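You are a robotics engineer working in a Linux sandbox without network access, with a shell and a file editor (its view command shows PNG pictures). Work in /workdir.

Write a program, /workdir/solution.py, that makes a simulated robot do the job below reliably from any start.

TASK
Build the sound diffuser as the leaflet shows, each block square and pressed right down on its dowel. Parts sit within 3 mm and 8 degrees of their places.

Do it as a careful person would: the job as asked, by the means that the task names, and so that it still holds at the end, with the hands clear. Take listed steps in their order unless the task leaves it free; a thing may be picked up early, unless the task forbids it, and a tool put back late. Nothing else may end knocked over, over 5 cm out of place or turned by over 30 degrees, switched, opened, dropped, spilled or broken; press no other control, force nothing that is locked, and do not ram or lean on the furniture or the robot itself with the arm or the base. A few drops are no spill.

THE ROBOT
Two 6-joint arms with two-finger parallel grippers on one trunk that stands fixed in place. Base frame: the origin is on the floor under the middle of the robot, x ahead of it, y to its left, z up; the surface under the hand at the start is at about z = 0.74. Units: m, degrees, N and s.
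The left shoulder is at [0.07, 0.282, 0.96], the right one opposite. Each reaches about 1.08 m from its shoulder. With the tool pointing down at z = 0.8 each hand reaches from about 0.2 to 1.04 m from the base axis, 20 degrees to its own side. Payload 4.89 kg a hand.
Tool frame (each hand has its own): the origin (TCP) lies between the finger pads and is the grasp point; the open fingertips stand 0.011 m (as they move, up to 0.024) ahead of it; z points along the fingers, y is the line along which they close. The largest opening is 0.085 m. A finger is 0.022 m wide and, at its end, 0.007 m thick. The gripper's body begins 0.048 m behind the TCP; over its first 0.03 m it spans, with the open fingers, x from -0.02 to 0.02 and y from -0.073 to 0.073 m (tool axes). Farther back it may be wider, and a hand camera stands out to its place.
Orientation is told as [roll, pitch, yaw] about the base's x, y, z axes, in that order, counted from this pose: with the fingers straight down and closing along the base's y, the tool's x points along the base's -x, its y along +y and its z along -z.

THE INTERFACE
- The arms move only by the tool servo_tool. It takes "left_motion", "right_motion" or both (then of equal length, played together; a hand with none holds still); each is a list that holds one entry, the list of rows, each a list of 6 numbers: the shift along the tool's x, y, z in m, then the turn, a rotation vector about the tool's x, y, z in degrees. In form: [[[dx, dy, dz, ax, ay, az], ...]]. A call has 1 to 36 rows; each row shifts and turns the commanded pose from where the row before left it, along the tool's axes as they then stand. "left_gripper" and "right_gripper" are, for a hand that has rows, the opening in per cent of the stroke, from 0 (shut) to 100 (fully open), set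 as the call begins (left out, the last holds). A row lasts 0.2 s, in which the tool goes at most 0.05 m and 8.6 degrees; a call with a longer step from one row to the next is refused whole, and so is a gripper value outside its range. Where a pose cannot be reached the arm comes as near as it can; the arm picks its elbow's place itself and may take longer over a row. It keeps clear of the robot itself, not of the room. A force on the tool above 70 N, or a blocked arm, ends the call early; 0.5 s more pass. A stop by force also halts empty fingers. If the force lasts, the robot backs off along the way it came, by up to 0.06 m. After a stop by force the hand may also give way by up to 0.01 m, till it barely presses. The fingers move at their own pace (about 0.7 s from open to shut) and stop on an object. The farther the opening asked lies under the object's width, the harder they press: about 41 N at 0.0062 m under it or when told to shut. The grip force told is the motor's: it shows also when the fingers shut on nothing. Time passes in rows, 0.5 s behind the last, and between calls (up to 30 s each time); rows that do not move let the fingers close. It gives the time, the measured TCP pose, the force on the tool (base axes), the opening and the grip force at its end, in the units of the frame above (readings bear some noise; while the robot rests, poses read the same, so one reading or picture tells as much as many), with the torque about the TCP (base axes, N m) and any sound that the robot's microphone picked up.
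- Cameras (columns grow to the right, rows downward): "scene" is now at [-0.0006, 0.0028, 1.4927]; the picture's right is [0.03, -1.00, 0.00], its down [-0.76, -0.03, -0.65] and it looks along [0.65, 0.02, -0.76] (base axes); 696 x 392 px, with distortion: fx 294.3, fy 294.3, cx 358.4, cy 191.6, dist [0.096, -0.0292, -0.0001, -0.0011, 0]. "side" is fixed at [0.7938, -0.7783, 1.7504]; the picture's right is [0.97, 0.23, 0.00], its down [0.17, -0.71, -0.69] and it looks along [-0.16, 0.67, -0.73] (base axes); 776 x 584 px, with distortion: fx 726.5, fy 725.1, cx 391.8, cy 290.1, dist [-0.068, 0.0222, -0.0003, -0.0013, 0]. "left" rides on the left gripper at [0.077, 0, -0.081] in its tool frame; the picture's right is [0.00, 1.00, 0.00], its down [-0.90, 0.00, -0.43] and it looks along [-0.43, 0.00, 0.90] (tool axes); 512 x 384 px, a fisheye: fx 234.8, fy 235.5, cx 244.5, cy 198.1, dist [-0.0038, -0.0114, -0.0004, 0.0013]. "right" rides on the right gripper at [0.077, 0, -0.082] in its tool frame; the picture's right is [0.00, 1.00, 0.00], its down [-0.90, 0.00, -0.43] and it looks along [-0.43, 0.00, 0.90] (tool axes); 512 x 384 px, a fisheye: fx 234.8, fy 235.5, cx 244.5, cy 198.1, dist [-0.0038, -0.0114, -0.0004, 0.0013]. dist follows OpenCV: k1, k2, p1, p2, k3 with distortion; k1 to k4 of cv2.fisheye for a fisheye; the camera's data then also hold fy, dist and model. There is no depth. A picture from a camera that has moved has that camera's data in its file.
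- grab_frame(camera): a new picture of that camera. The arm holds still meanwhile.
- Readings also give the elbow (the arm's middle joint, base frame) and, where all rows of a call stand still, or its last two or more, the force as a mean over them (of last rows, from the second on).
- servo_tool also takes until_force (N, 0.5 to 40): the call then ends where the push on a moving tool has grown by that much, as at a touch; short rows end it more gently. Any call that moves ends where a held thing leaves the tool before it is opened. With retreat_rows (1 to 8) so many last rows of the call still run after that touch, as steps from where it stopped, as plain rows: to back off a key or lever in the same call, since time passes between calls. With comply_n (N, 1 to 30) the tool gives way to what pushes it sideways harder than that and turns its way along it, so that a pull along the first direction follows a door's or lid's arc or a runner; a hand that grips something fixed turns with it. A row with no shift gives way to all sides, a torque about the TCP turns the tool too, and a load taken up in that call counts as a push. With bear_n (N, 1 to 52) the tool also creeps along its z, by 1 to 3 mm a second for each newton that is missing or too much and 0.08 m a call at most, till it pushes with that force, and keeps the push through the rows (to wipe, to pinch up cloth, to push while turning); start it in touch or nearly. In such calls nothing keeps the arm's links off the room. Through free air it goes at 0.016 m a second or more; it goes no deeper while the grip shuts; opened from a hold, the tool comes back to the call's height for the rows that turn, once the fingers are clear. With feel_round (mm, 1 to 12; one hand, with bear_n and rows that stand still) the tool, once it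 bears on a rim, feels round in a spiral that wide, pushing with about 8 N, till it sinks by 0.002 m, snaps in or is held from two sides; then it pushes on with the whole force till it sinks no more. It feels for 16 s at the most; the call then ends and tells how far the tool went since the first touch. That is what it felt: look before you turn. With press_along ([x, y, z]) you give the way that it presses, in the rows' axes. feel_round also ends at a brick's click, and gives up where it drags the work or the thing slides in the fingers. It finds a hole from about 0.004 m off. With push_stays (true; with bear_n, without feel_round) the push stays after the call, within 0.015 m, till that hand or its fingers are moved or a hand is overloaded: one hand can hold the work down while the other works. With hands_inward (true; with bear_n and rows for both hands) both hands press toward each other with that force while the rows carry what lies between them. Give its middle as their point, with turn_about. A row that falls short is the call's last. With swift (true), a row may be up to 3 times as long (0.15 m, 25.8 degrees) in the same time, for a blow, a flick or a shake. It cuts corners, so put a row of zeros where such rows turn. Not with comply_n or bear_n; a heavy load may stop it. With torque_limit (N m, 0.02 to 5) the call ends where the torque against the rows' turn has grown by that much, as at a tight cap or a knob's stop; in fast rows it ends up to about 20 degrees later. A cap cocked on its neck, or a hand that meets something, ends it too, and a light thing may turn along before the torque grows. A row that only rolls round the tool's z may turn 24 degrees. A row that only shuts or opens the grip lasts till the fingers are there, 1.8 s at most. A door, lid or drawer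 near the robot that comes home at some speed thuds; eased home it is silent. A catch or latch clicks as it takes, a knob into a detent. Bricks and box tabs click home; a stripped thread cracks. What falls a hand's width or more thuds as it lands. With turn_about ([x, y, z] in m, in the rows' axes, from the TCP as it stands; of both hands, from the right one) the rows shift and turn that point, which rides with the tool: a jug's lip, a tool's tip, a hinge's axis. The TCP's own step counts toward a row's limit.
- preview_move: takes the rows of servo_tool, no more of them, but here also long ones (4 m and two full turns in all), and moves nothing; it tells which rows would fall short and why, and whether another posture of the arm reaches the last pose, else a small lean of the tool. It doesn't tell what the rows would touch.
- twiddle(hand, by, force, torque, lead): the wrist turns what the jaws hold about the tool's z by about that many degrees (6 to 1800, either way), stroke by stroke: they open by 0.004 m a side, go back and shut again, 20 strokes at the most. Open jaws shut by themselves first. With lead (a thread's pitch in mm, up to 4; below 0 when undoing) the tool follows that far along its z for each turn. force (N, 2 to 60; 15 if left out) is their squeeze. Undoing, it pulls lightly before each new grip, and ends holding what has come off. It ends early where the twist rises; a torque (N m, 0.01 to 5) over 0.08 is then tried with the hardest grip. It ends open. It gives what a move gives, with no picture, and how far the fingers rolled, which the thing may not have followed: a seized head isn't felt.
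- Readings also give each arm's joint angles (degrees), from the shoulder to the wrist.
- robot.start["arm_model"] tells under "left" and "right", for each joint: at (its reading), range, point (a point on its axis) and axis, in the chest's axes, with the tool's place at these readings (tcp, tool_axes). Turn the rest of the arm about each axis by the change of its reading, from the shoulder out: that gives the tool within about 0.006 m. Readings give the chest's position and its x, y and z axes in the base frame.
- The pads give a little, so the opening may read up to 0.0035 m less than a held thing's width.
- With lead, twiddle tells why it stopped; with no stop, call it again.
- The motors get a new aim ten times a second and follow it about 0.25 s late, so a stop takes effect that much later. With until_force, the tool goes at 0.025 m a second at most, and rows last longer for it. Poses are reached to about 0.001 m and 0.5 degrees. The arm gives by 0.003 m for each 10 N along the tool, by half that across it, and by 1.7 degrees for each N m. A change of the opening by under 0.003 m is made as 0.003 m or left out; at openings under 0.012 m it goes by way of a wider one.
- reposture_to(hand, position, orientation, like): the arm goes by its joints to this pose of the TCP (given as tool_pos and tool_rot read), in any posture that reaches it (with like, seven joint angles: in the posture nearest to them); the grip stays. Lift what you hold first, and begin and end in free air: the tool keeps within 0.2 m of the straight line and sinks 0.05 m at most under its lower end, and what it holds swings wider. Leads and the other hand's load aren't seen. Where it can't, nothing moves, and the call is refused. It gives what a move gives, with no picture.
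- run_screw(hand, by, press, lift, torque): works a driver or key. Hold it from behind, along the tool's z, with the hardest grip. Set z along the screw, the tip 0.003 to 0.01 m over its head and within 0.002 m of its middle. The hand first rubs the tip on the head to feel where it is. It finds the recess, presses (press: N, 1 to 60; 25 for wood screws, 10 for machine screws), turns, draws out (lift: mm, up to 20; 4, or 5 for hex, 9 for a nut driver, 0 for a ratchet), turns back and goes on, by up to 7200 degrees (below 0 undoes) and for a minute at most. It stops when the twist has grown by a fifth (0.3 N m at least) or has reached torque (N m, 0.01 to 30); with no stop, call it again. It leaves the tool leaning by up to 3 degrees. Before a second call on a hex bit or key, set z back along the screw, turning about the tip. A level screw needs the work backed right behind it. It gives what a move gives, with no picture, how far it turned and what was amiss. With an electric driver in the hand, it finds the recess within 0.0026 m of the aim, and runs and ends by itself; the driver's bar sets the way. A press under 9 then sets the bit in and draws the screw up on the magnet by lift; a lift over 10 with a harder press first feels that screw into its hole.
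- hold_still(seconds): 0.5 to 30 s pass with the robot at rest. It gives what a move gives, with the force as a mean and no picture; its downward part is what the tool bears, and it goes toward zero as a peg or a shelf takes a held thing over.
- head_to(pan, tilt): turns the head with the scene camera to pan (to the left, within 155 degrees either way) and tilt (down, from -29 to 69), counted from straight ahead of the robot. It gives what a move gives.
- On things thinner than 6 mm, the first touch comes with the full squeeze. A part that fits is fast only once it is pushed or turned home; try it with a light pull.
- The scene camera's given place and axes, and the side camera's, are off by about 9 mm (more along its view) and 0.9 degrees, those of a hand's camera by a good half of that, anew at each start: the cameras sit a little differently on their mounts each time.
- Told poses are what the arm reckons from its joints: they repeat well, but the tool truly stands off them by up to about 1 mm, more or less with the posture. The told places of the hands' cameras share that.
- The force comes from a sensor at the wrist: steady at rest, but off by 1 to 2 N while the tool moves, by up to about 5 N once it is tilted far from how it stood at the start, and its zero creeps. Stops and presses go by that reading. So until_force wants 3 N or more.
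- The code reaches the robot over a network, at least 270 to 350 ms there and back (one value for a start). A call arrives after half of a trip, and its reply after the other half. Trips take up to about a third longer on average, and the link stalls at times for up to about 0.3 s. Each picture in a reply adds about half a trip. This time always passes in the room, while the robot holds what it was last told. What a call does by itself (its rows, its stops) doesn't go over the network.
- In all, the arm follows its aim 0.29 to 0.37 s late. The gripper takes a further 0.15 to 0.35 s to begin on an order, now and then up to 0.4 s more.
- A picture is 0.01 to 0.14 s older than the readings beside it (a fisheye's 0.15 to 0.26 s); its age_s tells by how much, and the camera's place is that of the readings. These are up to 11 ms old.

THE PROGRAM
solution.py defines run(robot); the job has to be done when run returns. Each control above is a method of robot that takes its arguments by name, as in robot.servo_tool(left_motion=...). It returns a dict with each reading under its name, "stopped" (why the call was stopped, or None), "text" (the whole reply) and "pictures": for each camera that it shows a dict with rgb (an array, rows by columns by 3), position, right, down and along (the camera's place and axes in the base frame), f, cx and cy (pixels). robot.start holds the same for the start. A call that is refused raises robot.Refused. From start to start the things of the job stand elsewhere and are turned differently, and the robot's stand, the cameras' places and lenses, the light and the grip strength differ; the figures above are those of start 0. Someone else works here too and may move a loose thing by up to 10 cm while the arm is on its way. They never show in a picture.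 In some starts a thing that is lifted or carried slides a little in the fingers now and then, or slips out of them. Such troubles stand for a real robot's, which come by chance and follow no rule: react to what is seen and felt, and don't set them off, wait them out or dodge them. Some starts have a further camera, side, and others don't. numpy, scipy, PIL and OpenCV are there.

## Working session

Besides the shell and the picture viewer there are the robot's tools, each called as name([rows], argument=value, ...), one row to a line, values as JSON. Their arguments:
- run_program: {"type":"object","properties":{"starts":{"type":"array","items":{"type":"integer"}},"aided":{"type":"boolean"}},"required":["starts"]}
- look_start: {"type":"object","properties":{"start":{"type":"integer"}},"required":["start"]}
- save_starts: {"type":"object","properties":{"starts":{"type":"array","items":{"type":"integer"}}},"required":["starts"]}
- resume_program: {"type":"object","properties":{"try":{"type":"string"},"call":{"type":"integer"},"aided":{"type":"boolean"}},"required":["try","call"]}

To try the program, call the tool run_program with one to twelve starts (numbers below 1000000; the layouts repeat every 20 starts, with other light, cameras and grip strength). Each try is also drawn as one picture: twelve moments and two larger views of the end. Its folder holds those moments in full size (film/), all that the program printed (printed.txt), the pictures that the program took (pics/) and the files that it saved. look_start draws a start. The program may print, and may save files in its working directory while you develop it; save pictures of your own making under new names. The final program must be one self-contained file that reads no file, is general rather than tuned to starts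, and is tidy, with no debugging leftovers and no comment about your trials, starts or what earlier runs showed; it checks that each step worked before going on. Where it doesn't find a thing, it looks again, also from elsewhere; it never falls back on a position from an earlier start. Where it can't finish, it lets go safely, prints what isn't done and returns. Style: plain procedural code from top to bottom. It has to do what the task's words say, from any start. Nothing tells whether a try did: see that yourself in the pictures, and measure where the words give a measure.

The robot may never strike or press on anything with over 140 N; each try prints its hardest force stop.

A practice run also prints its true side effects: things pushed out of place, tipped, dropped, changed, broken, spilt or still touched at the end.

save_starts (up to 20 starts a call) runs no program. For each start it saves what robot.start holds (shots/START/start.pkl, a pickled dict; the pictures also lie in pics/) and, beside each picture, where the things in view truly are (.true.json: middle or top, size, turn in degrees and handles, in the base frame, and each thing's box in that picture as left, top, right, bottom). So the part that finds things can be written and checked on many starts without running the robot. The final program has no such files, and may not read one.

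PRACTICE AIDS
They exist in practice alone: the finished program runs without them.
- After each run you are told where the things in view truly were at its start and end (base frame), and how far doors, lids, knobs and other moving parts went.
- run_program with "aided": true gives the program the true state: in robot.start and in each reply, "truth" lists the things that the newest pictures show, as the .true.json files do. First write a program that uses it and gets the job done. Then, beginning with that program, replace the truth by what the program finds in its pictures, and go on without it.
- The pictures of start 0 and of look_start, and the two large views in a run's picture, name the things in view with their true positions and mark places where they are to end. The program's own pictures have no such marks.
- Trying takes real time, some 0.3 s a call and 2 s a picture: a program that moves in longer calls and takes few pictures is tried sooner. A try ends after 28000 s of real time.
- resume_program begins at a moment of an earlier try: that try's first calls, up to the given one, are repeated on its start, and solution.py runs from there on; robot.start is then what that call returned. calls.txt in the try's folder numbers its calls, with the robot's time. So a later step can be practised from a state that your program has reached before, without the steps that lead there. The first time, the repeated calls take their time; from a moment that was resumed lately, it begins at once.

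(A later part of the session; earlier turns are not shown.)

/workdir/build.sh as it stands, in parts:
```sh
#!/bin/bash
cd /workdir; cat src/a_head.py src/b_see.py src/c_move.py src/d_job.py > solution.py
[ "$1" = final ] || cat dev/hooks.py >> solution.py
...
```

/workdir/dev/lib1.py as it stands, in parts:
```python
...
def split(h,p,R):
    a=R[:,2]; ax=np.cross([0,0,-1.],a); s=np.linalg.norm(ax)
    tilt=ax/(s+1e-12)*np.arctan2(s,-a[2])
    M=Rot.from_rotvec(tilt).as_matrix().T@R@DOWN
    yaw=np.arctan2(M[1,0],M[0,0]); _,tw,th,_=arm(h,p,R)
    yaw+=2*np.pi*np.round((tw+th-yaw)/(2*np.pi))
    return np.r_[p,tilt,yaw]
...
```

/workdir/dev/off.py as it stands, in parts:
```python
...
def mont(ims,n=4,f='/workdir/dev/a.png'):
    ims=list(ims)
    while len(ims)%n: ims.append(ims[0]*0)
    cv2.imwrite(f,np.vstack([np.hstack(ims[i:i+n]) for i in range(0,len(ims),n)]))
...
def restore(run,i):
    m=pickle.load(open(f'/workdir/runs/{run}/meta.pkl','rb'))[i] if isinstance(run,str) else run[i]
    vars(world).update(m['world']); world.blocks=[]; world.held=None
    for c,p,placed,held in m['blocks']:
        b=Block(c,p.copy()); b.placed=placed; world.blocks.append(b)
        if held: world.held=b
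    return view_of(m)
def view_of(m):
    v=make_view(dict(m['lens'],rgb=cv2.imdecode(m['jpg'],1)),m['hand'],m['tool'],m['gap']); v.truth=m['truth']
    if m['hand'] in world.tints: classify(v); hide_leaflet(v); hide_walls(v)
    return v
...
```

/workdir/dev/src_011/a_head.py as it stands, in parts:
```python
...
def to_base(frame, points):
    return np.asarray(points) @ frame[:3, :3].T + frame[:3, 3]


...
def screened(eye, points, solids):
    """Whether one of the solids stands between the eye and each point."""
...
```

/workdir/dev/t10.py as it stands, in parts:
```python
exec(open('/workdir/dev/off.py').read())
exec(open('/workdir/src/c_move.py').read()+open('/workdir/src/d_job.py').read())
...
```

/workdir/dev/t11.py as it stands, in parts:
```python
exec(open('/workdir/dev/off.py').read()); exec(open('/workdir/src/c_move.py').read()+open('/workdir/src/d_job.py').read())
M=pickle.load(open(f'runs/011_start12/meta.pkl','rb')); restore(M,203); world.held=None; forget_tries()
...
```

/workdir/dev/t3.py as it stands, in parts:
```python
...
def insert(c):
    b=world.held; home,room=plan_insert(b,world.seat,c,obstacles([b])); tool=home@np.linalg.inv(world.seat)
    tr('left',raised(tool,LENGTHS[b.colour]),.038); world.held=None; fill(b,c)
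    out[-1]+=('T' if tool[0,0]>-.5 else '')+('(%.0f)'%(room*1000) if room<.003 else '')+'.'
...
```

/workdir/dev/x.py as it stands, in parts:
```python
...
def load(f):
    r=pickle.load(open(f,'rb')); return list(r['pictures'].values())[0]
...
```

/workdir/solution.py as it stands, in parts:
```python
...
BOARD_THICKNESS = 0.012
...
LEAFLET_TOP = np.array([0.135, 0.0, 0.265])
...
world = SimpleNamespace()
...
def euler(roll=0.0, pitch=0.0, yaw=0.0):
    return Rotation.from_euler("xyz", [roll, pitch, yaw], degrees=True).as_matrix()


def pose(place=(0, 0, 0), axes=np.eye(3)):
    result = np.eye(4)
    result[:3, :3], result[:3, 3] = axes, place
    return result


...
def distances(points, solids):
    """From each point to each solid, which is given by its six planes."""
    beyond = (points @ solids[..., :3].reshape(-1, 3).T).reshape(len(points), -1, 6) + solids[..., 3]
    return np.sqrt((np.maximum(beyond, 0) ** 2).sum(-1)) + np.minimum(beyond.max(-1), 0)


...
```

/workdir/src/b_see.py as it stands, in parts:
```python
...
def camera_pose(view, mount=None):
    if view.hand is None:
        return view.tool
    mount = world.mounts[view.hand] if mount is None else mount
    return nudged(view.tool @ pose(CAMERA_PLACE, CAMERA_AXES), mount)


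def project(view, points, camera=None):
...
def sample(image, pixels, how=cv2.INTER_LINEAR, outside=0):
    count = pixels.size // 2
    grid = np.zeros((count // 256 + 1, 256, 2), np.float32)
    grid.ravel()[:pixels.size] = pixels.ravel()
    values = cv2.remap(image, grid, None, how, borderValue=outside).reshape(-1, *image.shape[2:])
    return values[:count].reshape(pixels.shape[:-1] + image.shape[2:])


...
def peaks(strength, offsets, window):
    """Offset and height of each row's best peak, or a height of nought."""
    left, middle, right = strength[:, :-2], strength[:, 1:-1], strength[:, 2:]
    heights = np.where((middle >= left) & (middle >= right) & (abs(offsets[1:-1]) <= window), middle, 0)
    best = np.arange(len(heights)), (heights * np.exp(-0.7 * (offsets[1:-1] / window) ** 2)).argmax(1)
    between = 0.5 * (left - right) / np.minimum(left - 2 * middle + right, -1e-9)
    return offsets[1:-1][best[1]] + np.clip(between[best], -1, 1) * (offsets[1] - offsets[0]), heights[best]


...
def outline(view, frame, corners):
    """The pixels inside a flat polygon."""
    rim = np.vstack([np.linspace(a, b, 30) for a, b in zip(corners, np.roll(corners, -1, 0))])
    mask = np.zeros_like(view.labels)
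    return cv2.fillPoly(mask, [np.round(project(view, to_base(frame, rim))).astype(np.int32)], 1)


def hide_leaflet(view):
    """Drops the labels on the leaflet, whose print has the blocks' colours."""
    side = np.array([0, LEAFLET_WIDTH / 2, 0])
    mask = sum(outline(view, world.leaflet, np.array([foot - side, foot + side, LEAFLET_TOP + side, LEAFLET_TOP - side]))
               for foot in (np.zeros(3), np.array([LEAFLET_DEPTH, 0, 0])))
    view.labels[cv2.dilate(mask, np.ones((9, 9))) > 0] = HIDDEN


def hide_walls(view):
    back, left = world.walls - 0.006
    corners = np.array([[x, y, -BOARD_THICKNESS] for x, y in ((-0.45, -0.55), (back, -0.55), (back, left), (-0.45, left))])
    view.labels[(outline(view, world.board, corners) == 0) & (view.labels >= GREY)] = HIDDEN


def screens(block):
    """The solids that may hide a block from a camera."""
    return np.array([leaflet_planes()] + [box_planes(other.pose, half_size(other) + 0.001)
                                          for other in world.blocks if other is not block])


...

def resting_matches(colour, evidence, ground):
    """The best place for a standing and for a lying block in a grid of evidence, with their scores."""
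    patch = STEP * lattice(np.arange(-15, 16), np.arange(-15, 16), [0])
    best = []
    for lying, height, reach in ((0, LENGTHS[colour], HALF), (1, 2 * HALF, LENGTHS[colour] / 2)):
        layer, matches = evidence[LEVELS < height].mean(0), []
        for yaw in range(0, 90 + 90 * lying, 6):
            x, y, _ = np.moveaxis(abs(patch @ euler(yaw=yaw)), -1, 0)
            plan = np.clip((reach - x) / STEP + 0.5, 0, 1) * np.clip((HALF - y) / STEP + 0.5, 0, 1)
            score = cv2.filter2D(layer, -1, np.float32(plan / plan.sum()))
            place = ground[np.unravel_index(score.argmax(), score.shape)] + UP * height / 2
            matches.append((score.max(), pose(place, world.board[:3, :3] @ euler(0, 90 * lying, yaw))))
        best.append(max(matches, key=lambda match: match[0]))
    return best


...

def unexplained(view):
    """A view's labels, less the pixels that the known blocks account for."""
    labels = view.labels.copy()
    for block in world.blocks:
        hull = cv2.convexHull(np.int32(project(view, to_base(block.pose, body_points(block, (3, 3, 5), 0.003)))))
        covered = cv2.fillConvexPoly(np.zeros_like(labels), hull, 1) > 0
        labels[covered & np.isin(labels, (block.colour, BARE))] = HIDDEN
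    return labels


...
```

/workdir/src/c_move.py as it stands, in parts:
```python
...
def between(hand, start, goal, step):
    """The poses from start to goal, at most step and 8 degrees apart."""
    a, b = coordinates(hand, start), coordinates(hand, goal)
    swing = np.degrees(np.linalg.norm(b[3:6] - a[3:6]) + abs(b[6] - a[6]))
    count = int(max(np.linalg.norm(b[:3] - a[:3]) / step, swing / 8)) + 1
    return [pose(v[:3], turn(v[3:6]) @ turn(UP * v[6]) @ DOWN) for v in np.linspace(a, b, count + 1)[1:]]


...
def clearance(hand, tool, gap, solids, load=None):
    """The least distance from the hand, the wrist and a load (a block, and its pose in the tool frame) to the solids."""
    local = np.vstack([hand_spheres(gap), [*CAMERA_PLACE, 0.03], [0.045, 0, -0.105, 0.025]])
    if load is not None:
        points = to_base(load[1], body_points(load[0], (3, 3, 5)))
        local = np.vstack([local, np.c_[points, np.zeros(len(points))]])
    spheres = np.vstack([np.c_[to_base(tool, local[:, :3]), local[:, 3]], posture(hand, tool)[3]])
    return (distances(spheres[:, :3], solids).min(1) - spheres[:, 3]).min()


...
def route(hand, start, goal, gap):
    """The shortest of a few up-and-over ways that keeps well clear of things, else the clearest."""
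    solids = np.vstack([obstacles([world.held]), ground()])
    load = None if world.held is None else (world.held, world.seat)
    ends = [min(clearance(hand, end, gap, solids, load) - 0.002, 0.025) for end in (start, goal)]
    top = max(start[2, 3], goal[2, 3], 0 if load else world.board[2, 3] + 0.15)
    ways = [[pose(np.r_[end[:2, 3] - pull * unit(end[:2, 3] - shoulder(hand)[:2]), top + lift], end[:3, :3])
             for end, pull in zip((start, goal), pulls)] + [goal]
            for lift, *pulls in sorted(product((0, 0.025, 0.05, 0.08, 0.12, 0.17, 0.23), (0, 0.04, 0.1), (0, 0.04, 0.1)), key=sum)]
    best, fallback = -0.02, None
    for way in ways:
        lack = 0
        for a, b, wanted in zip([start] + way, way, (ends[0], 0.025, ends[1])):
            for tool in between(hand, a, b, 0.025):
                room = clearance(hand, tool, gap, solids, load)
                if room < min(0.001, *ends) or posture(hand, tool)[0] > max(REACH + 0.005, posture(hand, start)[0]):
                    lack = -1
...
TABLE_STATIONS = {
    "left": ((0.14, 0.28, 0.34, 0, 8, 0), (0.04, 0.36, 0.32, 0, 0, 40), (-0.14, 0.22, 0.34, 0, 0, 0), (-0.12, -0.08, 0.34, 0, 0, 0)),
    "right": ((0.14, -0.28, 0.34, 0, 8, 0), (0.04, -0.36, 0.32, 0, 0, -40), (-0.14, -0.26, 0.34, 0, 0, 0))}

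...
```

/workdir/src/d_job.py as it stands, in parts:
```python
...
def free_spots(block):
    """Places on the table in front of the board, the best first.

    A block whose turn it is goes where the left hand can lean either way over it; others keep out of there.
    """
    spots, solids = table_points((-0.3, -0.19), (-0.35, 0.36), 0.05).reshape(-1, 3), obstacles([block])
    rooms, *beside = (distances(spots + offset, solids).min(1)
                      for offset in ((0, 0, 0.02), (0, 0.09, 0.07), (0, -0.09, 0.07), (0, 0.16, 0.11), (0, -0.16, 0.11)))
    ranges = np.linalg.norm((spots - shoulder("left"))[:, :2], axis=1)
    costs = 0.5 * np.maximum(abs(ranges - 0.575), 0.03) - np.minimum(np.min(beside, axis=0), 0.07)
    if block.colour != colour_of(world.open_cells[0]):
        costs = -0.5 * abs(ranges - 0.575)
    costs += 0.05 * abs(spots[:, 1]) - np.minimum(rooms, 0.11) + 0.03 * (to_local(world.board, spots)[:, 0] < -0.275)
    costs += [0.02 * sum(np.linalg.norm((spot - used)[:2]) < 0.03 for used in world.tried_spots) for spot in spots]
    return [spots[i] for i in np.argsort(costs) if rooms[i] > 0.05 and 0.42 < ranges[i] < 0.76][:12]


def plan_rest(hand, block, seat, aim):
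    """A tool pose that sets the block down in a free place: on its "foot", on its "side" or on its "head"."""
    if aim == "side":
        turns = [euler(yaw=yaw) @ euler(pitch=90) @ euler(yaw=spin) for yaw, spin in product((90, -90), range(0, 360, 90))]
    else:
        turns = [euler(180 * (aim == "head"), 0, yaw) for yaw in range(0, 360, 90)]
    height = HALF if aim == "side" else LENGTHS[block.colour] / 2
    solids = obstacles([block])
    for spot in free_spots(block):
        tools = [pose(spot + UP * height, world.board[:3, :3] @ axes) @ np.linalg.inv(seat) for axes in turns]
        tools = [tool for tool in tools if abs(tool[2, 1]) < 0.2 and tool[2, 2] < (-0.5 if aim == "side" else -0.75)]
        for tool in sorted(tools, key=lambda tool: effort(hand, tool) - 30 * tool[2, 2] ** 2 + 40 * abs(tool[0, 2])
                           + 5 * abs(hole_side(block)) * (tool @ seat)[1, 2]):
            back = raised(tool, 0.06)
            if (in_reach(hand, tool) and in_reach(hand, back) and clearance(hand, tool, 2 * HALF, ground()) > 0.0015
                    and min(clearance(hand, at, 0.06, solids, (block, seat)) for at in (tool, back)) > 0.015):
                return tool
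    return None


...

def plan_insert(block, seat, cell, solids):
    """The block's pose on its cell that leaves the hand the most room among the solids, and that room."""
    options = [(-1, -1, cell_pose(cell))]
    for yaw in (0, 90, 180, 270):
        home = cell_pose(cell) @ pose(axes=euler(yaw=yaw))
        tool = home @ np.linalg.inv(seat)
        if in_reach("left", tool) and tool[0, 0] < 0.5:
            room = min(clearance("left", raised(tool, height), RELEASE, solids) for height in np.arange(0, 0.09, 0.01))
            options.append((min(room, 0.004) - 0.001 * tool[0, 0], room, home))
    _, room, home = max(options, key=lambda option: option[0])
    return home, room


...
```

```bash
cd /workdir; export OMP_NUM_THREADS=1; python - <<'E'
import re
def sub(f,a,b,n=1):
    s=open(f).read(); assert s.count(a)==n,(f,a,s.count(a)); open(f,'w').write(s.replace(a,b))
B,C,D='src/b_see.py','src/c_move.py','src/d_job.py'
sub(B,'''    mask = sum(outline(view, world.leaflet, np.array([foot - side, foot + side, LEAFLET_TOP + side, LEAFLET_TOP - side]))
''','''    mask = sum(outline(view, world.leaflet, [foot - side, foot + side, LEAFLET_TOP + side, LEAFLET_TOP - side])
''')
sub(B,'''    corners = np.array([[x, y, -BOARD_THICKNESS] for x, y in ((-0.45, -0.55), (back, -0.55), (back, left), (-0.45, left))])
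''','''    corners = [(x, y, -BOARD_THICKNESS) for x, y in ((-0.45, -0.55), (back, -0.55), (back, left), (-0.45, left))]
''')
sub(B,'    between = 0.5 * (left','    fraction = 0.5 * (left'); sub(B,'np.clip(between[best]','np.clip(fraction[best]')
s=open(B).read(); a=s.index('def resting_matches'); b=s.index('def unexplained')
s=s[:a]+re.sub(r'\bground\b','floor',s[a:b])+s[b:]; open(B,'w').write(s)
sub(C,'"""The least distance from the hand, the wrist and a load (a block, and its pose in the tool frame) to the solids."""','"""The least distance to the solids from the hand, the wrist and a load (a block and its pose in the tool)."""')
sub(C,'''    ways = [[pose(''','''    detours = sorted(product((0, 0.025, 0.05, 0.08, 0.12, 0.17, 0.23), (0, 0.04, 0.1), (0, 0.04, 0.1)), key=sum)
    ways = [[pose(''')
sub(C,''' + [goal]
            for lift, *pulls in sorted(product((0, 0.025, 0.05, 0.08, 0.12, 0.17, 0.23), (0, 0.04, 0.1), (0, 0.04, 0.1)), key=sum)]''',''' + [goal] for lift, *pulls in detours]''')
sub(C,'''(-0.14, 0.22, 0.34, 0, 0, 0), (-0.12''','''(-0.14, 0.22, 0.34, 0, 0, 0),
             (-0.12''')
sub(D,'''    rooms, *beside = (distances(spots + offset, solids).min(1)
                      for offset in ((0, 0, 0.02), (0, 0.09, 0.07), (0, -0.09, 0.07), (0, 0.16, 0.11), (0, -0.16, 0.11)))
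''','''    offsets = (0, 0, 0.02), (0, 0.09, 0.07), (0, -0.09, 0.07), (0, 0.16, 0.11), (0, -0.16, 0.11)
    rooms, *beside = (distances(spots + offset, solids).min(1) for offset in offsets)
''')
sub(D,'''euler(yaw=spin) for yaw, spin in''','''euler(yaw=spin)
                 for yaw, spin in''')
sub(D,'plan_insert(block, ','plan_insert(',4)
sub(D,'''"""The block's pose on its cell that''','''"""The held block's pose on its cell that''')
sub('dev/t3.py','plan_insert(b,','plan_insert(')
E
./build.sh final; awk 'length>120' solution.py; python dev/t11.py | cut -c1-60; (python dev/t3.py 0,1,2,3,4,5,6,7,8,9 > dev/p1.txt & python dev/t3.py 10,11,12,13,14,15,16,17,18,19 > dev/p2.txt; wait); cat dev/p1.txt dev/p2.txt | cut -c1-170; nproc
```

```text
1530 solution.py
[0.76 0.28 0.79] 1.8369113879317962 True [(np.float64(1.0), 
[ 0.69 -0.02  0.79] 1.8221923665154165 True [(np.float64(0.9
[ 0.71 -0.09  0.79] 1.8836445366528354 True [(np.float64(0.9
[0.68 0.17 0.85] 1.8751118067978534 False [(np.float64(1.0),
[0.62 0.14 0.75] [0.76 0.02 0.74]
0 0 8s y. y. y. o. o. o>s o>f o. o>s o>f o. t. t>s t>f t. Rt>s t>f t. tn>s t>f t. g. g. g. gn>s g>f g.
1 0 3s y. y. y. o. o. o>s o>f o. o>s o>f o. t. t. t. t>s t>f t. g. g. g. g.
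2 0 5s y. y. y. o. o>s o>f o. o>s o>f o. o>s o>f o. tT. t. tn>s t>f t. t>f t. g. g. g. g>f g.
3 0 3s y. y. y. o. o. o. o>s o>f o. t. tn. t. Rt>s t>f t. g. g. g>f g. gn>s g>f g.
4 0 9s y. y. y. o. o>s o>f o. o>s o>f o. o>s o>f o. t>s t>f t. t>s t>f t. Rt>f t. t>s t>f t. g. g. g>f g. g>f g.
5 0 4s y. y. y. o. o>s o>f o. o>f o. o>s o>f o. t. tn. t>f t. Rt>s t>f t. gn. g. g. g.
6 0 7s y. y. y. o. o>s o>f o. o>s o>f o. o>s o>f o. t. t. t>s t>f t. Rt>f t. g. g>f g. g>s g>f g. g>f g.
7 0 6s yT. y. y. o. o>s o>f o. o>s o>f o. on>f o. tT. t. t>s t>f t. Rt>s t>f t. g. g. g>f g. g>s g>f g.
8 0 5s y. y. y. o. o. o>s o>f o. o>s o>f o. t. t>s t>f t. t>s t>f t. t>s t>f t. g. g. gn. g>f g.
9 0 4s y. y. y. o. o. o>f o. o>s o>f o. t. t. t>f t. t>s t>f t. gn. g. g. g>s g>f g.
10 0 6s yT. y. y. o. o. o>s o>f o. o>s o>f o. t. t. t>s t>f t. Rt>s t>f t. g. g>s g>f g. g>f g. g>s g>f g.
11 0 3s y. y. y. o. o. o>s o>f o. on>s o>f o. t. t. t>s t>f t. Rt>f t. gn. g. g>f g. g>s g>f g.
12 0 3s y. y. y. o. o. o>s o>f o. o>s o>f o. t. t. tn>s t>f t. t>s t>f t. g. g. gn. g.
13 0 7s yT. y. y. o. o>s o>f o. o>s o>f o. o>s o>f o. t. t. t>s t>f t. Rt>f t. g. g. g. g>s g>f g.
14 0 3s g*>f y. y. y. o. on. o>s o>f o. o>s o>f o. t. t. t. t>f t. g. g. g. g.
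15 0 6s y. y. y. o. o. o>f o. o>s o>f o. t. t>s t>f t. t>s t>f t. Rt>s t>f t. g. g>s g>f g. g>s g>f g. g>f g.
16 0 3s y. y. y. on. o. o. o>f o. t. t. t>s t>f t. t>f t. g. g. g. g>f g.
17 0 4s y. y. y. o. o. o>s o>f o. o>s o>f o. t. t. t>s t>f t. Rt>s t>f t. g. g. g. g.
18 0 8s g*>f y. y. y. on. o>s o>f o. o>s o>f o. o>f o. t>s t>f t. t>s t>s t>f t. t>s t>f t. t>s t>f t. g. g. g. g.
19 0 2s yn. y. y. o. o. o. o>s o>f o. t. t. t. t>s t>f t. g. g. g. g>s g>f g.
1
```

run_program(starts=[102,107,109,111,117,118,101,114])

```text
start 102: the program ran to its end; ended at 1383 s after 613 calls; force stops 0; side effects: none; picture: runs/014_start102/film.png
truly, at the start (base frame, m): yellow diffuser block middle [0.622, 0.326, 0.755], turned -89.0 degrees; yellow diffuser block middle [0.557, 0.079, 0.755], turned -60.0 degrees; yellow diffuser block middle [0.636, 0.476, 0.755], turned 114.0 degrees; orange diffuser block middle [0.748, 0.443, 0.767], turned -95.0 degrees; orange diffuser block middle [0.715, -0.011, 0.759], turned 89.0 degrees; orange diffuser block middle [0.566, 0.456, 0.759], turned 96.0 degrees; orange diffuser block middle [0.644, -0.079, 0.759], turned -92.0 degrees; teal diffuser block middle [0.798, 0.521, 0.78], turned -120.0 degrees; teal diffuser block middle [0.791, -0.147, 0.78], turned -105.0 degrees; teal diffuser block middle [0.725, 0.337, 0.78], turned -99.0 degrees; teal diffuser block middle [0.724, 0.055, 0.759], turned 174.0 degrees; grey diffuser block middle [0.787, 0.308, 0.792], turned -79.0 degrees; grey diffuser block middle [0.809, 0.078, 0.792], turned -103.0 degrees; grey diffuser block middle [0.81, 0.408, 0.792], turned -104.0 degrees; grey diffuser block middle [0.821, -0.028, 0.792], turned -88.0 degrees
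truly, at the end (base frame, m): yellow diffuser block middle [0.737, 0.13, 0.767], turned -90.0 degrees; yellow diffuser block middle [0.657, 0.21, 0.767], turned 0.0 degrees; yellow diffuser block middle [0.697, 0.25, 0.767], turned 90.0 degrees; orange diffuser block middle [0.777, 0.17, 0.779], turned -90.0 degrees; orange diffuser block middle [0.697, 0.13, 0.779], turned 90.0 degrees; orange diffuser block middle [0.657, 0.25, 0.78], turned 90.0 degrees; orange diffuser block middle [0.737, 0.21, 0.779], turned 90.0 degrees; teal diffuser block middle [0.737, 0.17, 0.792], turned 180.0 degrees; teal diffuser block middle [0.697, 0.21, 0.792], turned -90.0 degrees; teal diffuser block middle [0.777, 0.25, 0.792], turned 0.0 degrees; teal diffuser block middle [0.657, 0.13, 0.792], turned 90.0 degrees; grey diffuser block middle [0.737, 0.25, 0.804], turned 0.0 degrees; grey diffuser block middle [0.778, 0.21, 0.805], turned -90.0 degrees; grey diffuser block middle [0.777, 0.13, 0.804], turned -90.0 degrees; grey diffuser block middle [0.657, 0.17, 0.805], turned -180.0 degrees; preamp valve middle [0.665, -0.392, 0.775], turned -90.0 degrees
Looking again: a block slipped out of the fingers.
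Looking again: a block slipped out of the fingers.
Looking again: a block slipped out of the fingers.
Looking again: a block slipped out of the fingers.
Looking again: a block slipped out of the fingers.
Looking again: a block slipped out of the fingers.
All fifteen blocks are pressed home.

start 107: the program ran to its end; ended at 1077 s after 487 calls; force stops 0; side effects: none; picture: runs/014_start107/film.png
truly, at the start (base frame, m): yellow diffuser block middle [0.578, 0.22, 0.755], turned -69.0 degrees; yellow diffuser block middle [0.508, 0.016, 0.755], turned 17.0 degrees; yellow diffuser block middle [0.561, 0.343, 0.755], turned -125.0 degrees; orange diffuser block middle [0.651, 0.305, 0.767], turned -112.0 degrees; orange diffuser block middle [0.494, -0.103, 0.759], turned -83.0 degrees; orange diffuser block middle [0.592, 0.408, 0.767], turned -82.0 degrees; orange diffuser block middle [0.67, -0.166, 0.759], turned 157.0 degrees; teal diffuser block middle [0.73, 0.404, 0.759], turned -139.0 degrees; teal diffuser block middle [0.801, -0.238, 0.759], turned 52.0 degrees; teal diffuser block middle [0.639, 0.239, 0.78], turned -88.0 degrees; teal diffuser block middle [0.646, -0.088, 0.78], turned -81.0 degrees; grey diffuser block middle [0.717, 0.202, 0.792], turned -13.0 degrees; grey diffuser block middle [0.735, -0.039, 0.759], turned -24.0 degrees; grey diffuser block middle [0.719, 0.3, 0.792], turned -107.0 degrees; grey diffuser block middle [0.752, -0.126, 0.792], turned -66.0 degrees
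truly, at the end (base frame, m): yellow diffuser block middle [0.687, 0.03, 0.767], turned -180.0 degrees; yellow diffuser block middle [0.647, 0.15, 0.767], turned 90.0 degrees; yellow diffuser block middle [0.607, 0.11, 0.767], turned -180.0 degrees; orange diffuser block middle [0.607, 0.15, 0.78], turned -180.0 degrees; orange diffuser block middle [0.647, 0.03, 0.779], turned 90.0 degrees; orange diffuser block middle [0.727, 0.07, 0.779], turned -90.0 degrees; orange diffuser block middle [0.687, 0.11, 0.78], turned 90.0 degrees; teal diffuser block middle [0.647, 0.11, 0.792], turned 90.0 degrees; teal diffuser block middle [0.607, 0.03, 0.792], turned -90.0 degrees; teal diffuser block middle [0.727, 0.15, 0.792], turned -179.0 degrees; teal diffuser block middle [0.687, 0.07, 0.792], turned -90.0 degrees; grey diffuser block middle [0.727, 0.03, 0.805], turned -90.0 degrees; grey diffuser block middle [0.607, 0.07, 0.805], turned 90.0 degrees; grey diffuser block middle [0.728, 0.11, 0.805], turned -90.0 degrees; grey diffuser block middle [0.687, 0.15, 0.804], turned -90.0 degrees; preamp valve middle [0.615, -0.492, 0.775], turned -90.0 degrees
Looking again: a block slipped out of the fingers.
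All fifteen blocks are pressed home.

start 109: the program ran to its end; ended at 834 s after 373 calls; force stops 0; side effects: none; picture: runs/014_start109/film.png
truly, at the start (base frame, m): yellow diffuser block middle [0.465, 0.121, 0.755], turned 114.0 degrees; yellow diffuser block middle [0.489, -0.004, 0.755], turned -86.0 degrees; yellow diffuser block middle [0.465, 0.287, 0.755], turned -83.0 degrees; orange diffuser block middle [0.583, 0.314, 0.767], turned -95.0 degrees; orange diffuser block middle [0.612, -0.183, 0.767], turned -103.0 degrees; orange diffuser block middle [0.589, 0.433, 0.767], turned -65.0 degrees; orange diffuser block middle [0.641, -0.303, 0.759], turned -105.0 degrees; teal diffuser block middle [0.68, 0.427, 0.759], turned -34.0 degrees; teal diffuser block middle [0.694, -0.228, 0.78], turned -75.0 degrees; teal diffuser block middle [0.568, 0.257, 0.78], turned -85.0 degrees; teal diffuser block middle [0.601, -0.07, 0.78], turned -72.0 degrees; grey diffuser block middle [0.679, 0.251, 0.792], turned -89.0 degrees; grey diffuser block middle [0.68, -0.055, 0.792], turned -95.0 degrees; grey diffuser block middle [0.686, 0.318, 0.792], turned -94.0 degrees; grey diffuser block middle [0.743, -0.149, 0.759], turned -165.0 degrees; diffuser leaflet middle [0.852, 0.131, 0.873], turned -83.0 degrees
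truly, at the end (base frame, m): yellow diffuser block middle [0.557, 0.11, 0.767], turned 91.0 degrees; yellow diffuser block middle [0.597, 0.15, 0.767], turned -90.0 degrees; yellow diffuser block middle [0.637, 0.03, 0.767], turned -90.0 degrees; orange diffuser block middle [0.637, 0.11, 0.78], turned -179.0 degrees; orange diffuser block middle [0.677, 0.07, 0.78], turned -89.0 degrees; orange diffuser block middle [0.597, 0.03, 0.779], turned -90.0 degrees; orange diffuser block middle [0.557, 0.15, 0.78], turned 90.0 degrees; teal diffuser block middle [0.557, 0.03, 0.792], turned 90.0 degrees; teal diffuser block middle [0.597, 0.11, 0.792], turned -89.0 degrees; teal diffuser block middle [0.677, 0.15, 0.792], turned -90.0 degrees; teal diffuser block middle [0.637, 0.07, 0.792], turned -90.0 degrees; grey diffuser block middle [0.677, 0.11, 0.805], turned -90.0 degrees; grey diffuser block middle [0.637, 0.15, 0.805], turned -90.0 degrees; grey diffuser block middle [0.677, 0.03, 0.805], turned -90.0 degrees; grey diffuser block middle [0.557, 0.07, 0.805], turned 90.0 degrees; preamp valve middle [0.565, -0.492, 0.775], turned -90.0 degrees
All fifteen blocks are pressed home.

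start 111: the program ran to its end; ended at 894 s after 403 calls; force stops 0; side effects: none; picture: runs/014_start111/film.png
truly, at the start (base frame, m): yellow diffuser block middle [0.47, 0.092, 0.755], turned 90.0 degrees; yellow diffuser block middle [0.496, -0.021, 0.755], turned 49.0 degrees; yellow diffuser block middle [0.503, 0.279, 0.755], turned -169.0 degrees; orange diffuser block middle [0.665, 0.33, 0.767], turned -92.0 degrees; orange diffuser block middle [0.662, -0.094, 0.759], turned -55.0 degrees; orange diffuser block middle [0.587, 0.434, 0.759], turned 57.0 degrees; orange diffuser block middle [0.591, -0.184, 0.767], turned -91.0 degrees; teal diffuser block middle [0.794, 0.416, 0.759], turned 55.0 degrees; teal diffuser block middle [0.832, -0.202, 0.78], turned -64.0 degrees; teal diffuser block middle [0.663, 0.245, 0.78], turned -73.0 degrees; teal diffuser block middle [0.587, -0.031, 0.78], turned -94.0 degrees; grey diffuser block middle [0.739, 0.249, 0.792], turned -111.0 degrees; grey diffuser block middle [0.731, -0.055, 0.759], turned 75.0 degrees; grey diffuser block middle [0.736, 0.318, 0.792], turned -94.0 degrees; grey diffuser block middle [0.75, -0.143, 0.792], turned -87.0 degrees; preamp valve middle [0.615, -0.492, 0.775], turned -90.0 degrees
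truly, at the end (base frame, m): yellow diffuser block middle [0.607, 0.11, 0.767], turned 90.0 degrees; yellow diffuser block middle [0.687, 0.03, 0.767], turned 90.0 degrees; yellow diffuser block middle [0.647, 0.15, 0.767], turned 180.0 degrees; orange diffuser block middle [0.687, 0.11, 0.78], turned -90.0 degrees; orange diffuser block middle [0.607, 0.15, 0.78], turned 90.0 degrees; orange diffuser block middle [0.647, 0.03, 0.78], turned 90.0 degrees; orange diffuser block middle [0.727, 0.07, 0.78], turned -90.0 degrees; teal diffuser block middle [0.648, 0.11, 0.792], turned 90.0 degrees; teal diffuser block middle [0.607, 0.03, 0.792], turned -90.0 degrees; teal diffuser block middle [0.727, 0.15, 0.792], turned -90.0 degrees; teal diffuser block middle [0.687, 0.07, 0.792], turned -90.0 degrees; grey diffuser block middle [0.727, 0.03, 0.805], turned -90.0 degrees; grey diffuser block middle [0.607, 0.07, 0.805], turned 90.0 degrees; grey diffuser block middle [0.728, 0.11, 0.805], turned -90.0 degrees; grey diffuser block middle [0.688, 0.15, 0.805], turned 180.0 degrees; preamp valve middle [0.615, -0.492, 0.775], turned -90.0 degrees
All fifteen blocks are pressed home.

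start 117: the program ran to its end; ended at 857 s after 372 calls; force stops 0; side effects: none; picture: runs/014_start117/film.png
truly, at the start (base frame, m): yellow diffuser block middle [0.49, 0.24, 0.755], turned -94.0 degrees; yellow diffuser block middle [0.44, 0.048, 0.755], turned -54.0 degrees; yellow diffuser block middle [0.567, 0.227, 0.755], turned 95.0 degrees; orange diffuser block middle [0.658, 0.355, 0.767], turned -82.0 degrees; orange diffuser block middle [0.657, -0.141, 0.767], turned -89.0 degrees; orange diffuser block middle [0.632, 0.465, 0.759], turned -99.0 degrees; orange diffuser block middle [0.677, -0.224, 0.759], turned 2.0 degrees; teal diffuser block middle [0.835, 0.369, 0.78], turned -114.0 degrees; teal diffuser block middle [0.863, -0.227, 0.759], turned -63.0 degrees; teal diffuser block middle [0.644, 0.251, 0.78], turned -83.0 degrees; teal diffuser block middle [0.584, -0.064, 0.759], turned -70.0 degrees; grey diffuser block middle [0.74, 0.257, 0.792], turned -92.0 degrees; grey diffuser block middle [0.762, -0.05, 0.792], turned -76.0 degrees; grey diffuser block middle [0.758, 0.336, 0.792], turned -88.0 degrees; grey diffuser block middle [0.725, -0.149, 0.792], turned -84.0 degrees; diffuser leaflet middle [0.904, 0.085, 0.873], turned -92.0 degrees
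truly, at the end (base frame, m): yellow diffuser block middle [0.687, 0.03, 0.767], turned -90.0 degrees; yellow diffuser block middle [0.607, 0.11, 0.767], turned 0.0 degrees; yellow diffuser block middle [0.647, 0.15, 0.767], turned 90.0 degrees; orange diffuser block middle [0.727, 0.07, 0.78], turned -90.0 degrees; orange diffuser block middle [0.687, 0.11, 0.78], turned -90.0 degrees; orange diffuser block middle [0.607, 0.15, 0.78], turned 90.0 degrees; orange diffuser block middle [0.647, 0.03, 0.779], turned 90.0 degrees; teal diffuser block middle [0.688, 0.07, 0.792], turned -90.0 degrees; teal diffuser block middle [0.607, 0.03, 0.792], turned 90.0 degrees; teal diffuser block middle [0.727, 0.15, 0.792], turned -90.0 degrees; teal diffuser block middle [0.647, 0.11, 0.792], turned 90.0 degrees; grey diffuser block middle [0.728, 0.11, 0.805], turned -90.0 degrees; grey diffuser block middle [0.608, 0.07, 0.805], turned -90.0 degrees; grey diffuser block middle [0.728, 0.03, 0.805], turned -90.0 degrees; grey diffuser block middle [0.687, 0.15, 0.805], turned -90.0 degrees; preamp valve middle [0.615, -0.492, 0.775], turned -90.0 degrees
All fifteen blocks are pressed home.

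start 118: the program ran to its end; ended at 1342 s after 582 calls; force stops 0; side effects: none; picture: runs/014_start118/film.png
truly, at the start (base frame, m): yellow diffuser block middle [0.518, 0.151, 0.755], turned -116.0 degrees; yellow diffuser block middle [0.551, -0.073, 0.755], turned -85.0 degrees; yellow diffuser block middle [0.512, 0.313, 0.755], turned -108.0 degrees; orange diffuser block middle [0.657, 0.305, 0.767], turned -86.0 degrees; orange diffuser block middle [0.656, -0.136, 0.767], turned -87.0 degrees; orange diffuser block middle [0.588, 0.396, 0.759], turned 142.0 degrees; orange diffuser block middle [0.652, -0.248, 0.759], turned 83.0 degrees; teal diffuser block middle [0.808, 0.417, 0.759], turned 86.0 degrees; teal diffuser block middle [0.732, -0.206, 0.759], turned -176.0 degrees; teal diffuser block middle [0.634, 0.22, 0.759], turned -137.0 degrees; teal diffuser block middle [0.638, -0.076, 0.759], turned 95.0 degrees; grey diffuser block middle [0.729, 0.22, 0.792], turned -91.0 degrees; grey diffuser block middle [0.708, -0.031, 0.792], turned -125.0 degrees; grey diffuser block middle [0.741, 0.31, 0.792], turned -85.0 degrees; grey diffuser block middle [0.739, -0.117, 0.792], turned -94.0 degrees; filter capacitor middle [0.677, -0.492, 0.783], turned -90.0 degrees
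truly, at the end (base frame, m): yellow diffuser block middle [0.687, 0.03, 0.767], turned -90.0 degrees; yellow diffuser block middle [0.607, 0.11, 0.767], turned -90.0 degrees; yellow diffuser block middle [0.647, 0.15, 0.767], turned -90.0 degrees; orange diffuser block middle [0.727, 0.07, 0.78], turned -90.0 degrees; orange diffuser block middle [0.607, 0.15, 0.78], turned 0.0 degrees; orange diffuser block middle [0.687, 0.11, 0.78], turned 90.0 degrees; orange diffuser block middle [0.647, 0.03, 0.78], turned 90.0 degrees; teal diffuser block middle [0.607, 0.03, 0.792], turned 90.0 degrees; teal diffuser block middle [0.647, 0.11, 0.792], turned 90.0 degrees; teal diffuser block middle [0.727, 0.15, 0.792], turned 90.0 degrees; teal diffuser block middle [0.688, 0.07, 0.792], turned 180.0 degrees; grey diffuser block middle [0.687, 0.15, 0.805], turned -90.0 degrees; grey diffuser block middle [0.728, 0.11, 0.805], turned -90.0 degrees; grey diffuser block middle [0.727, 0.03, 0.805], turned -90.0 degrees; grey diffuser block middle [0.607, 0.07, 0.805], turned -90.0 degrees; preamp valve middle [0.615, -0.492, 0.775], turned -90.0 degrees
Looking again: one of the yellow blocks isn't where it was.
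Looking again: a block slipped out of the fingers.
Looking again: a block slipped out of the fingers.
All fifteen blocks are pressed home.

start 101: the program ran to its end; ended at 995 s after 434 calls; force stops 0; side effects: none; picture: runs/014_start101/film.png
truly, at the start (base frame, m): yellow diffuser block middle [0.452, 0.329, 0.755], turned -95.0 degrees; yellow diffuser block middle [0.453, 0.111, 0.755], turned -18.0 degrees; yellow diffuser block middle [0.512, 0.306, 0.755], turned -102.0 degrees; orange diffuser block middle [0.636, 0.447, 0.767], turned -99.0 degrees; orange diffuser block middle [0.517, -0.006, 0.767], turned -49.0 degrees; orange diffuser block middle [0.694, 0.539, 0.759], turned 171.0 degrees; orange diffuser block middle [0.543, -0.13, 0.759], turned 62.0 degrees; teal diffuser block middle [0.567, 0.537, 0.78], turned -101.0 degrees; teal diffuser block middle [0.656, -0.165, 0.78], turned -80.0 degrees; teal diffuser block middle [0.615, 0.346, 0.759], turned 69.0 degrees; teal diffuser block middle [0.604, 0.029, 0.78], turned -95.0 degrees; grey diffuser block middle [0.703, 0.318, 0.792], turned -99.0 degrees; grey diffuser block middle [0.685, 0.034, 0.792], turned -76.0 degrees; grey diffuser block middle [0.784, 0.386, 0.792], turned -113.0 degrees; grey diffuser block middle [0.704, -0.034, 0.792], turned -104.0 degrees; diffuser leaflet middle [0.852, 0.12, 0.873], turned -94.0 degrees
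truly, at the end (base frame, m): yellow diffuser block middle [0.597, 0.25, 0.767], turned -90.0 degrees; yellow diffuser block middle [0.637, 0.13, 0.767], turned 0.0 degrees; yellow diffuser block middle [0.557, 0.21, 0.767], turned -180.0 degrees; orange diffuser block middle [0.637, 0.21, 0.779], turned -90.0 degrees; orange diffuser block middle [0.677, 0.17, 0.779], turned 0.0 degrees; orange diffuser block middle [0.557, 0.25, 0.78], turned 90.0 degrees; orange diffuser block middle [0.597, 0.13, 0.779], turned 90.0 degrees; teal diffuser block middle [0.637, 0.17, 0.792], turned -91.0 degrees; teal diffuser block middle [0.597, 0.21, 0.792], turned 0.0 degrees; teal diffuser block middle [0.557, 0.13, 0.792], turned 90.0 degrees; teal diffuser block middle [0.677, 0.25, 0.792], turned -90.0 degrees; grey diffuser block middle [0.677, 0.13, 0.805], turned -90.0 degrees; grey diffuser block middle [0.557, 0.17, 0.805], turned 180.0 degrees; grey diffuser block middle [0.637, 0.25, 0.805], turned -90.0 degrees; grey diffuser block middle [0.677, 0.21, 0.805], turned -90.0 degrees; preamp valve middle [0.565, -0.392, 0.775], turned -90.0 degrees
Looking again: a block slipped out of the fingers.
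Looking again: a block slipped out of the fingers.
All fifteen blocks are pressed home.

start 114: the program ran to its end; ended at 824 s after 371 calls; force stops 0; side effects: none; picture: runs/014_start114/film.png
truly, at the start (base frame, m): yellow diffuser block middle [0.491, 0.112, 0.755], turned -84.0 degrees; yellow diffuser block middle [0.571, -0.072, 0.755], turned 108.0 degrees; yellow diffuser block middle [0.533, 0.352, 0.755], turned -77.0 degrees; orange diffuser block middle [0.646, 0.329, 0.759], turned 15.0 degrees; orange diffuser block middle [0.625, -0.144, 0.767], turned -72.0 degrees; orange diffuser block middle [0.577, 0.431, 0.759], turned 171.0 degrees; orange diffuser block middle [0.625, -0.256, 0.767], turned -98.0 degrees; teal diffuser block middle [0.836, 0.338, 0.78], turned -89.0 degrees; teal diffuser block middle [0.72, -0.249, 0.78], turned -97.0 degrees; teal diffuser block middle [0.671, 0.262, 0.78], turned -102.0 degrees; teal diffuser block middle [0.634, -0.061, 0.78], turned -88.0 degrees; grey diffuser block middle [0.759, 0.202, 0.792], turned -81.0 degrees; grey diffuser block middle [0.728, -0.024, 0.792], turned -109.0 degrees; grey diffuser block middle [0.742, 0.293, 0.792], turned -81.0 degrees; grey diffuser block middle [0.711, -0.12, 0.792], turned -89.0 degrees; diffuser leaflet middle [0.916, 0.075, 0.873], turned -86.0 degrees
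truly, at the end (base frame, m): yellow diffuser block middle [0.647, 0.15, 0.767], turned -90.0 degrees; yellow diffuser block middle [0.607, 0.11, 0.767], turned 180.0 degrees; yellow diffuser block middle [0.687, 0.03, 0.767], turned -90.0 degrees; orange diffuser block middle [0.647, 0.03, 0.779], turned 90.0 degrees; orange diffuser block middle [0.687, 0.11, 0.779], turned -90.0 degrees; orange diffuser block middle [0.607, 0.15, 0.779], turned 90.0 degrees; orange diffuser block middle [0.727, 0.07, 0.779], turned -90.0 degrees; teal diffuser block middle [0.727, 0.15, 0.792], turned 0.0 degrees; teal diffuser block middle [0.607, 0.03, 0.792], turned -180.0 degrees; teal diffuser block middle [0.687, 0.07, 0.792], turned -89.0 degrees; teal diffuser block middle [0.647, 0.11, 0.792], turned -90.0 degrees; grey diffuser block middle [0.607, 0.07, 0.805], turned 0.0 degrees; grey diffuser block middle [0.727, 0.11, 0.805], turned -90.0 degrees; grey diffuser block middle [0.727, 0.03, 0.805], turned -90.0 degrees; grey diffuser block middle [0.688, 0.15, 0.805], turned -90.0 degrees; preamp valve middle [0.615, -0.492, 0.775], turned -90.0 degrees
Looking again: one of the yellow blocks isn't where it was.
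All fifteen blocks are pressed home.
```

View /workdir/runs/014_start102/film.png

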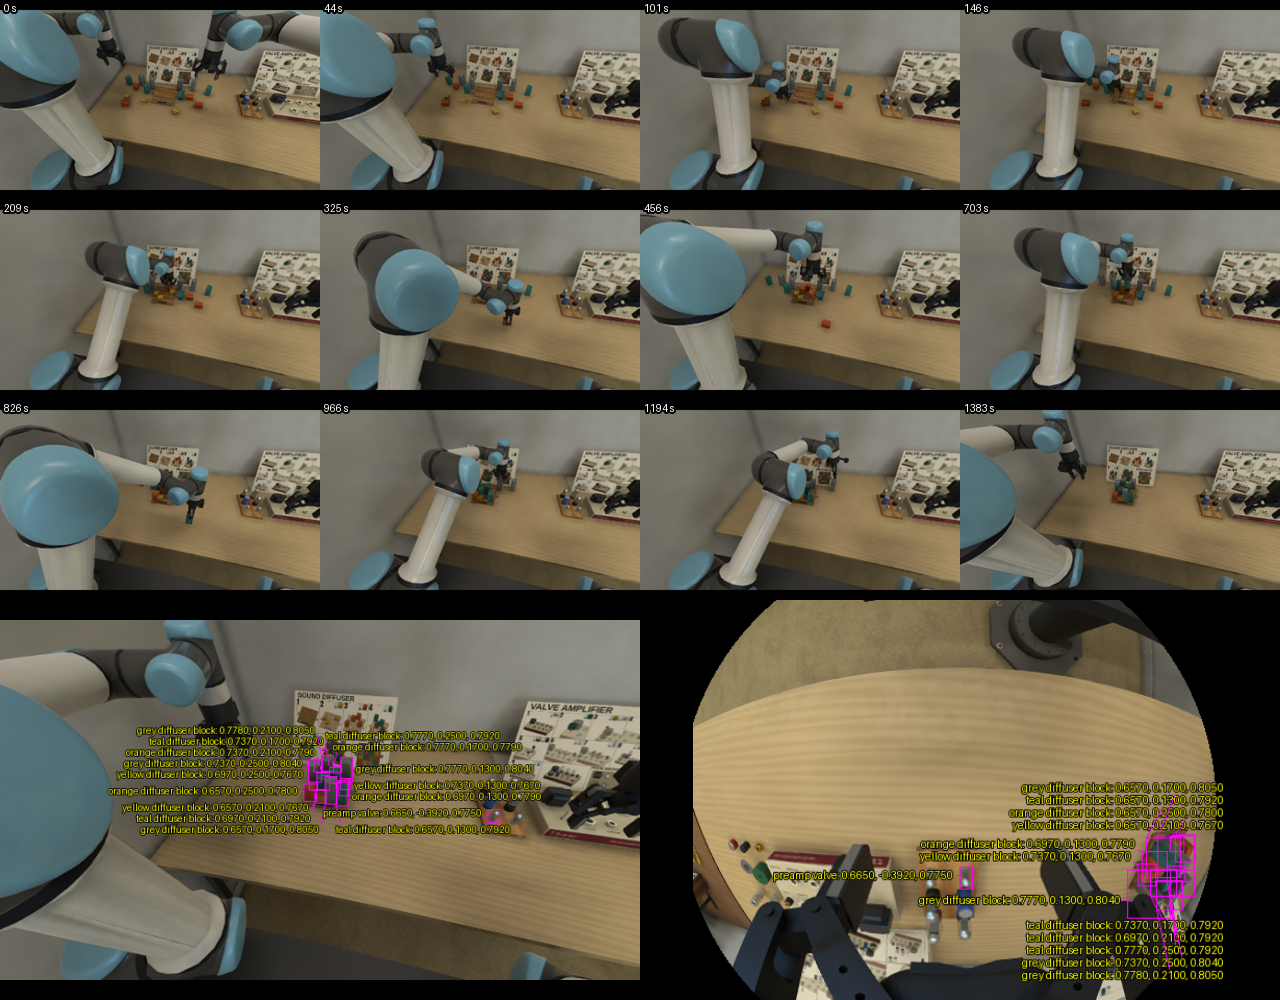

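```bash
cd /workdir; export OMP_NUM_THREADS=1; ls runs/014_start102/pics | head -5; ls runs/014_start102/pics | wc -l; cat runs/014_start102/printed.txt | tail -3; ls shots/3/pics
```

```text
000_left.json
000_left.png
000_right.json
000_right.png
000_scene.json
280
Looking again: a block slipped out of the fingers.
Looking again: a block slipped out of the fingers.
All fifteen blocks are pressed home.
000_left.json
000_left.png
000_left.true.json
000_right.json
000_right.png
000_right.true.json
000_scene.json
000_scene.png
000_scene.true.json
000_side.json
000_side.png
000_side.true.json
```

```bash
cd /workdir; export OMP_NUM_THREADS=1; cat > dev/t13.py <<'E'
exec(open('/workdir/dev/off.py').read())
ims=[]
for r in sorted(glob.glob('runs/009_*')+glob.glob('runs/010_*')+glob.glob('runs/011_*')):
    M=pickle.load(open(r+'/meta.pkl','rb')); restore(M,17); best=None
    u,w=np.meshgrid(np.linspace(-.07,-.21,200),np.linspace(.55,0,200))
    P=to_base(world.leaflet,w[...,None]*LEAFLET_TOP+u[...,None]*[0,1,0])
    for m in M[:16]:
        v=view_of(m); px=project(v,P); f=sample(v.free,px,cv2.INTER_NEAREST).mean(); a=cv2.contourArea(np.float32([px[0,0],px[0,-1],px[-1,-1],px[-1,0]]))
        e=camera_pose(v)[:3,3]; f*=1-screened(e,P[::10,::10].reshape(-1,3),screens(None)[1:]).mean()
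        if best is None or a*f**8>best[0]: best=(a*f**8,sample(v.rgb,px))
    im=np.uint8(np.clip(best[1][...,::-1]*1.2,0,255)).copy(); cv2.putText(im,r.split('start')[1],(2,16),0,.6,(0,0,255),2); ims.append(im)
for s in (101,111,117,118):
    fs=sorted(glob.glob(f'runs/014_start{s}/pics/*left.png')); im=cv2.imread(fs[1])[190:350,130:290]; ims.append(cv2.resize(im[::-1,::-1],(200,200),interpolation=cv2.INTER_CUBIC))
mont(ims,5)
E
python dev/t13.py
```

```text
(no output)
```

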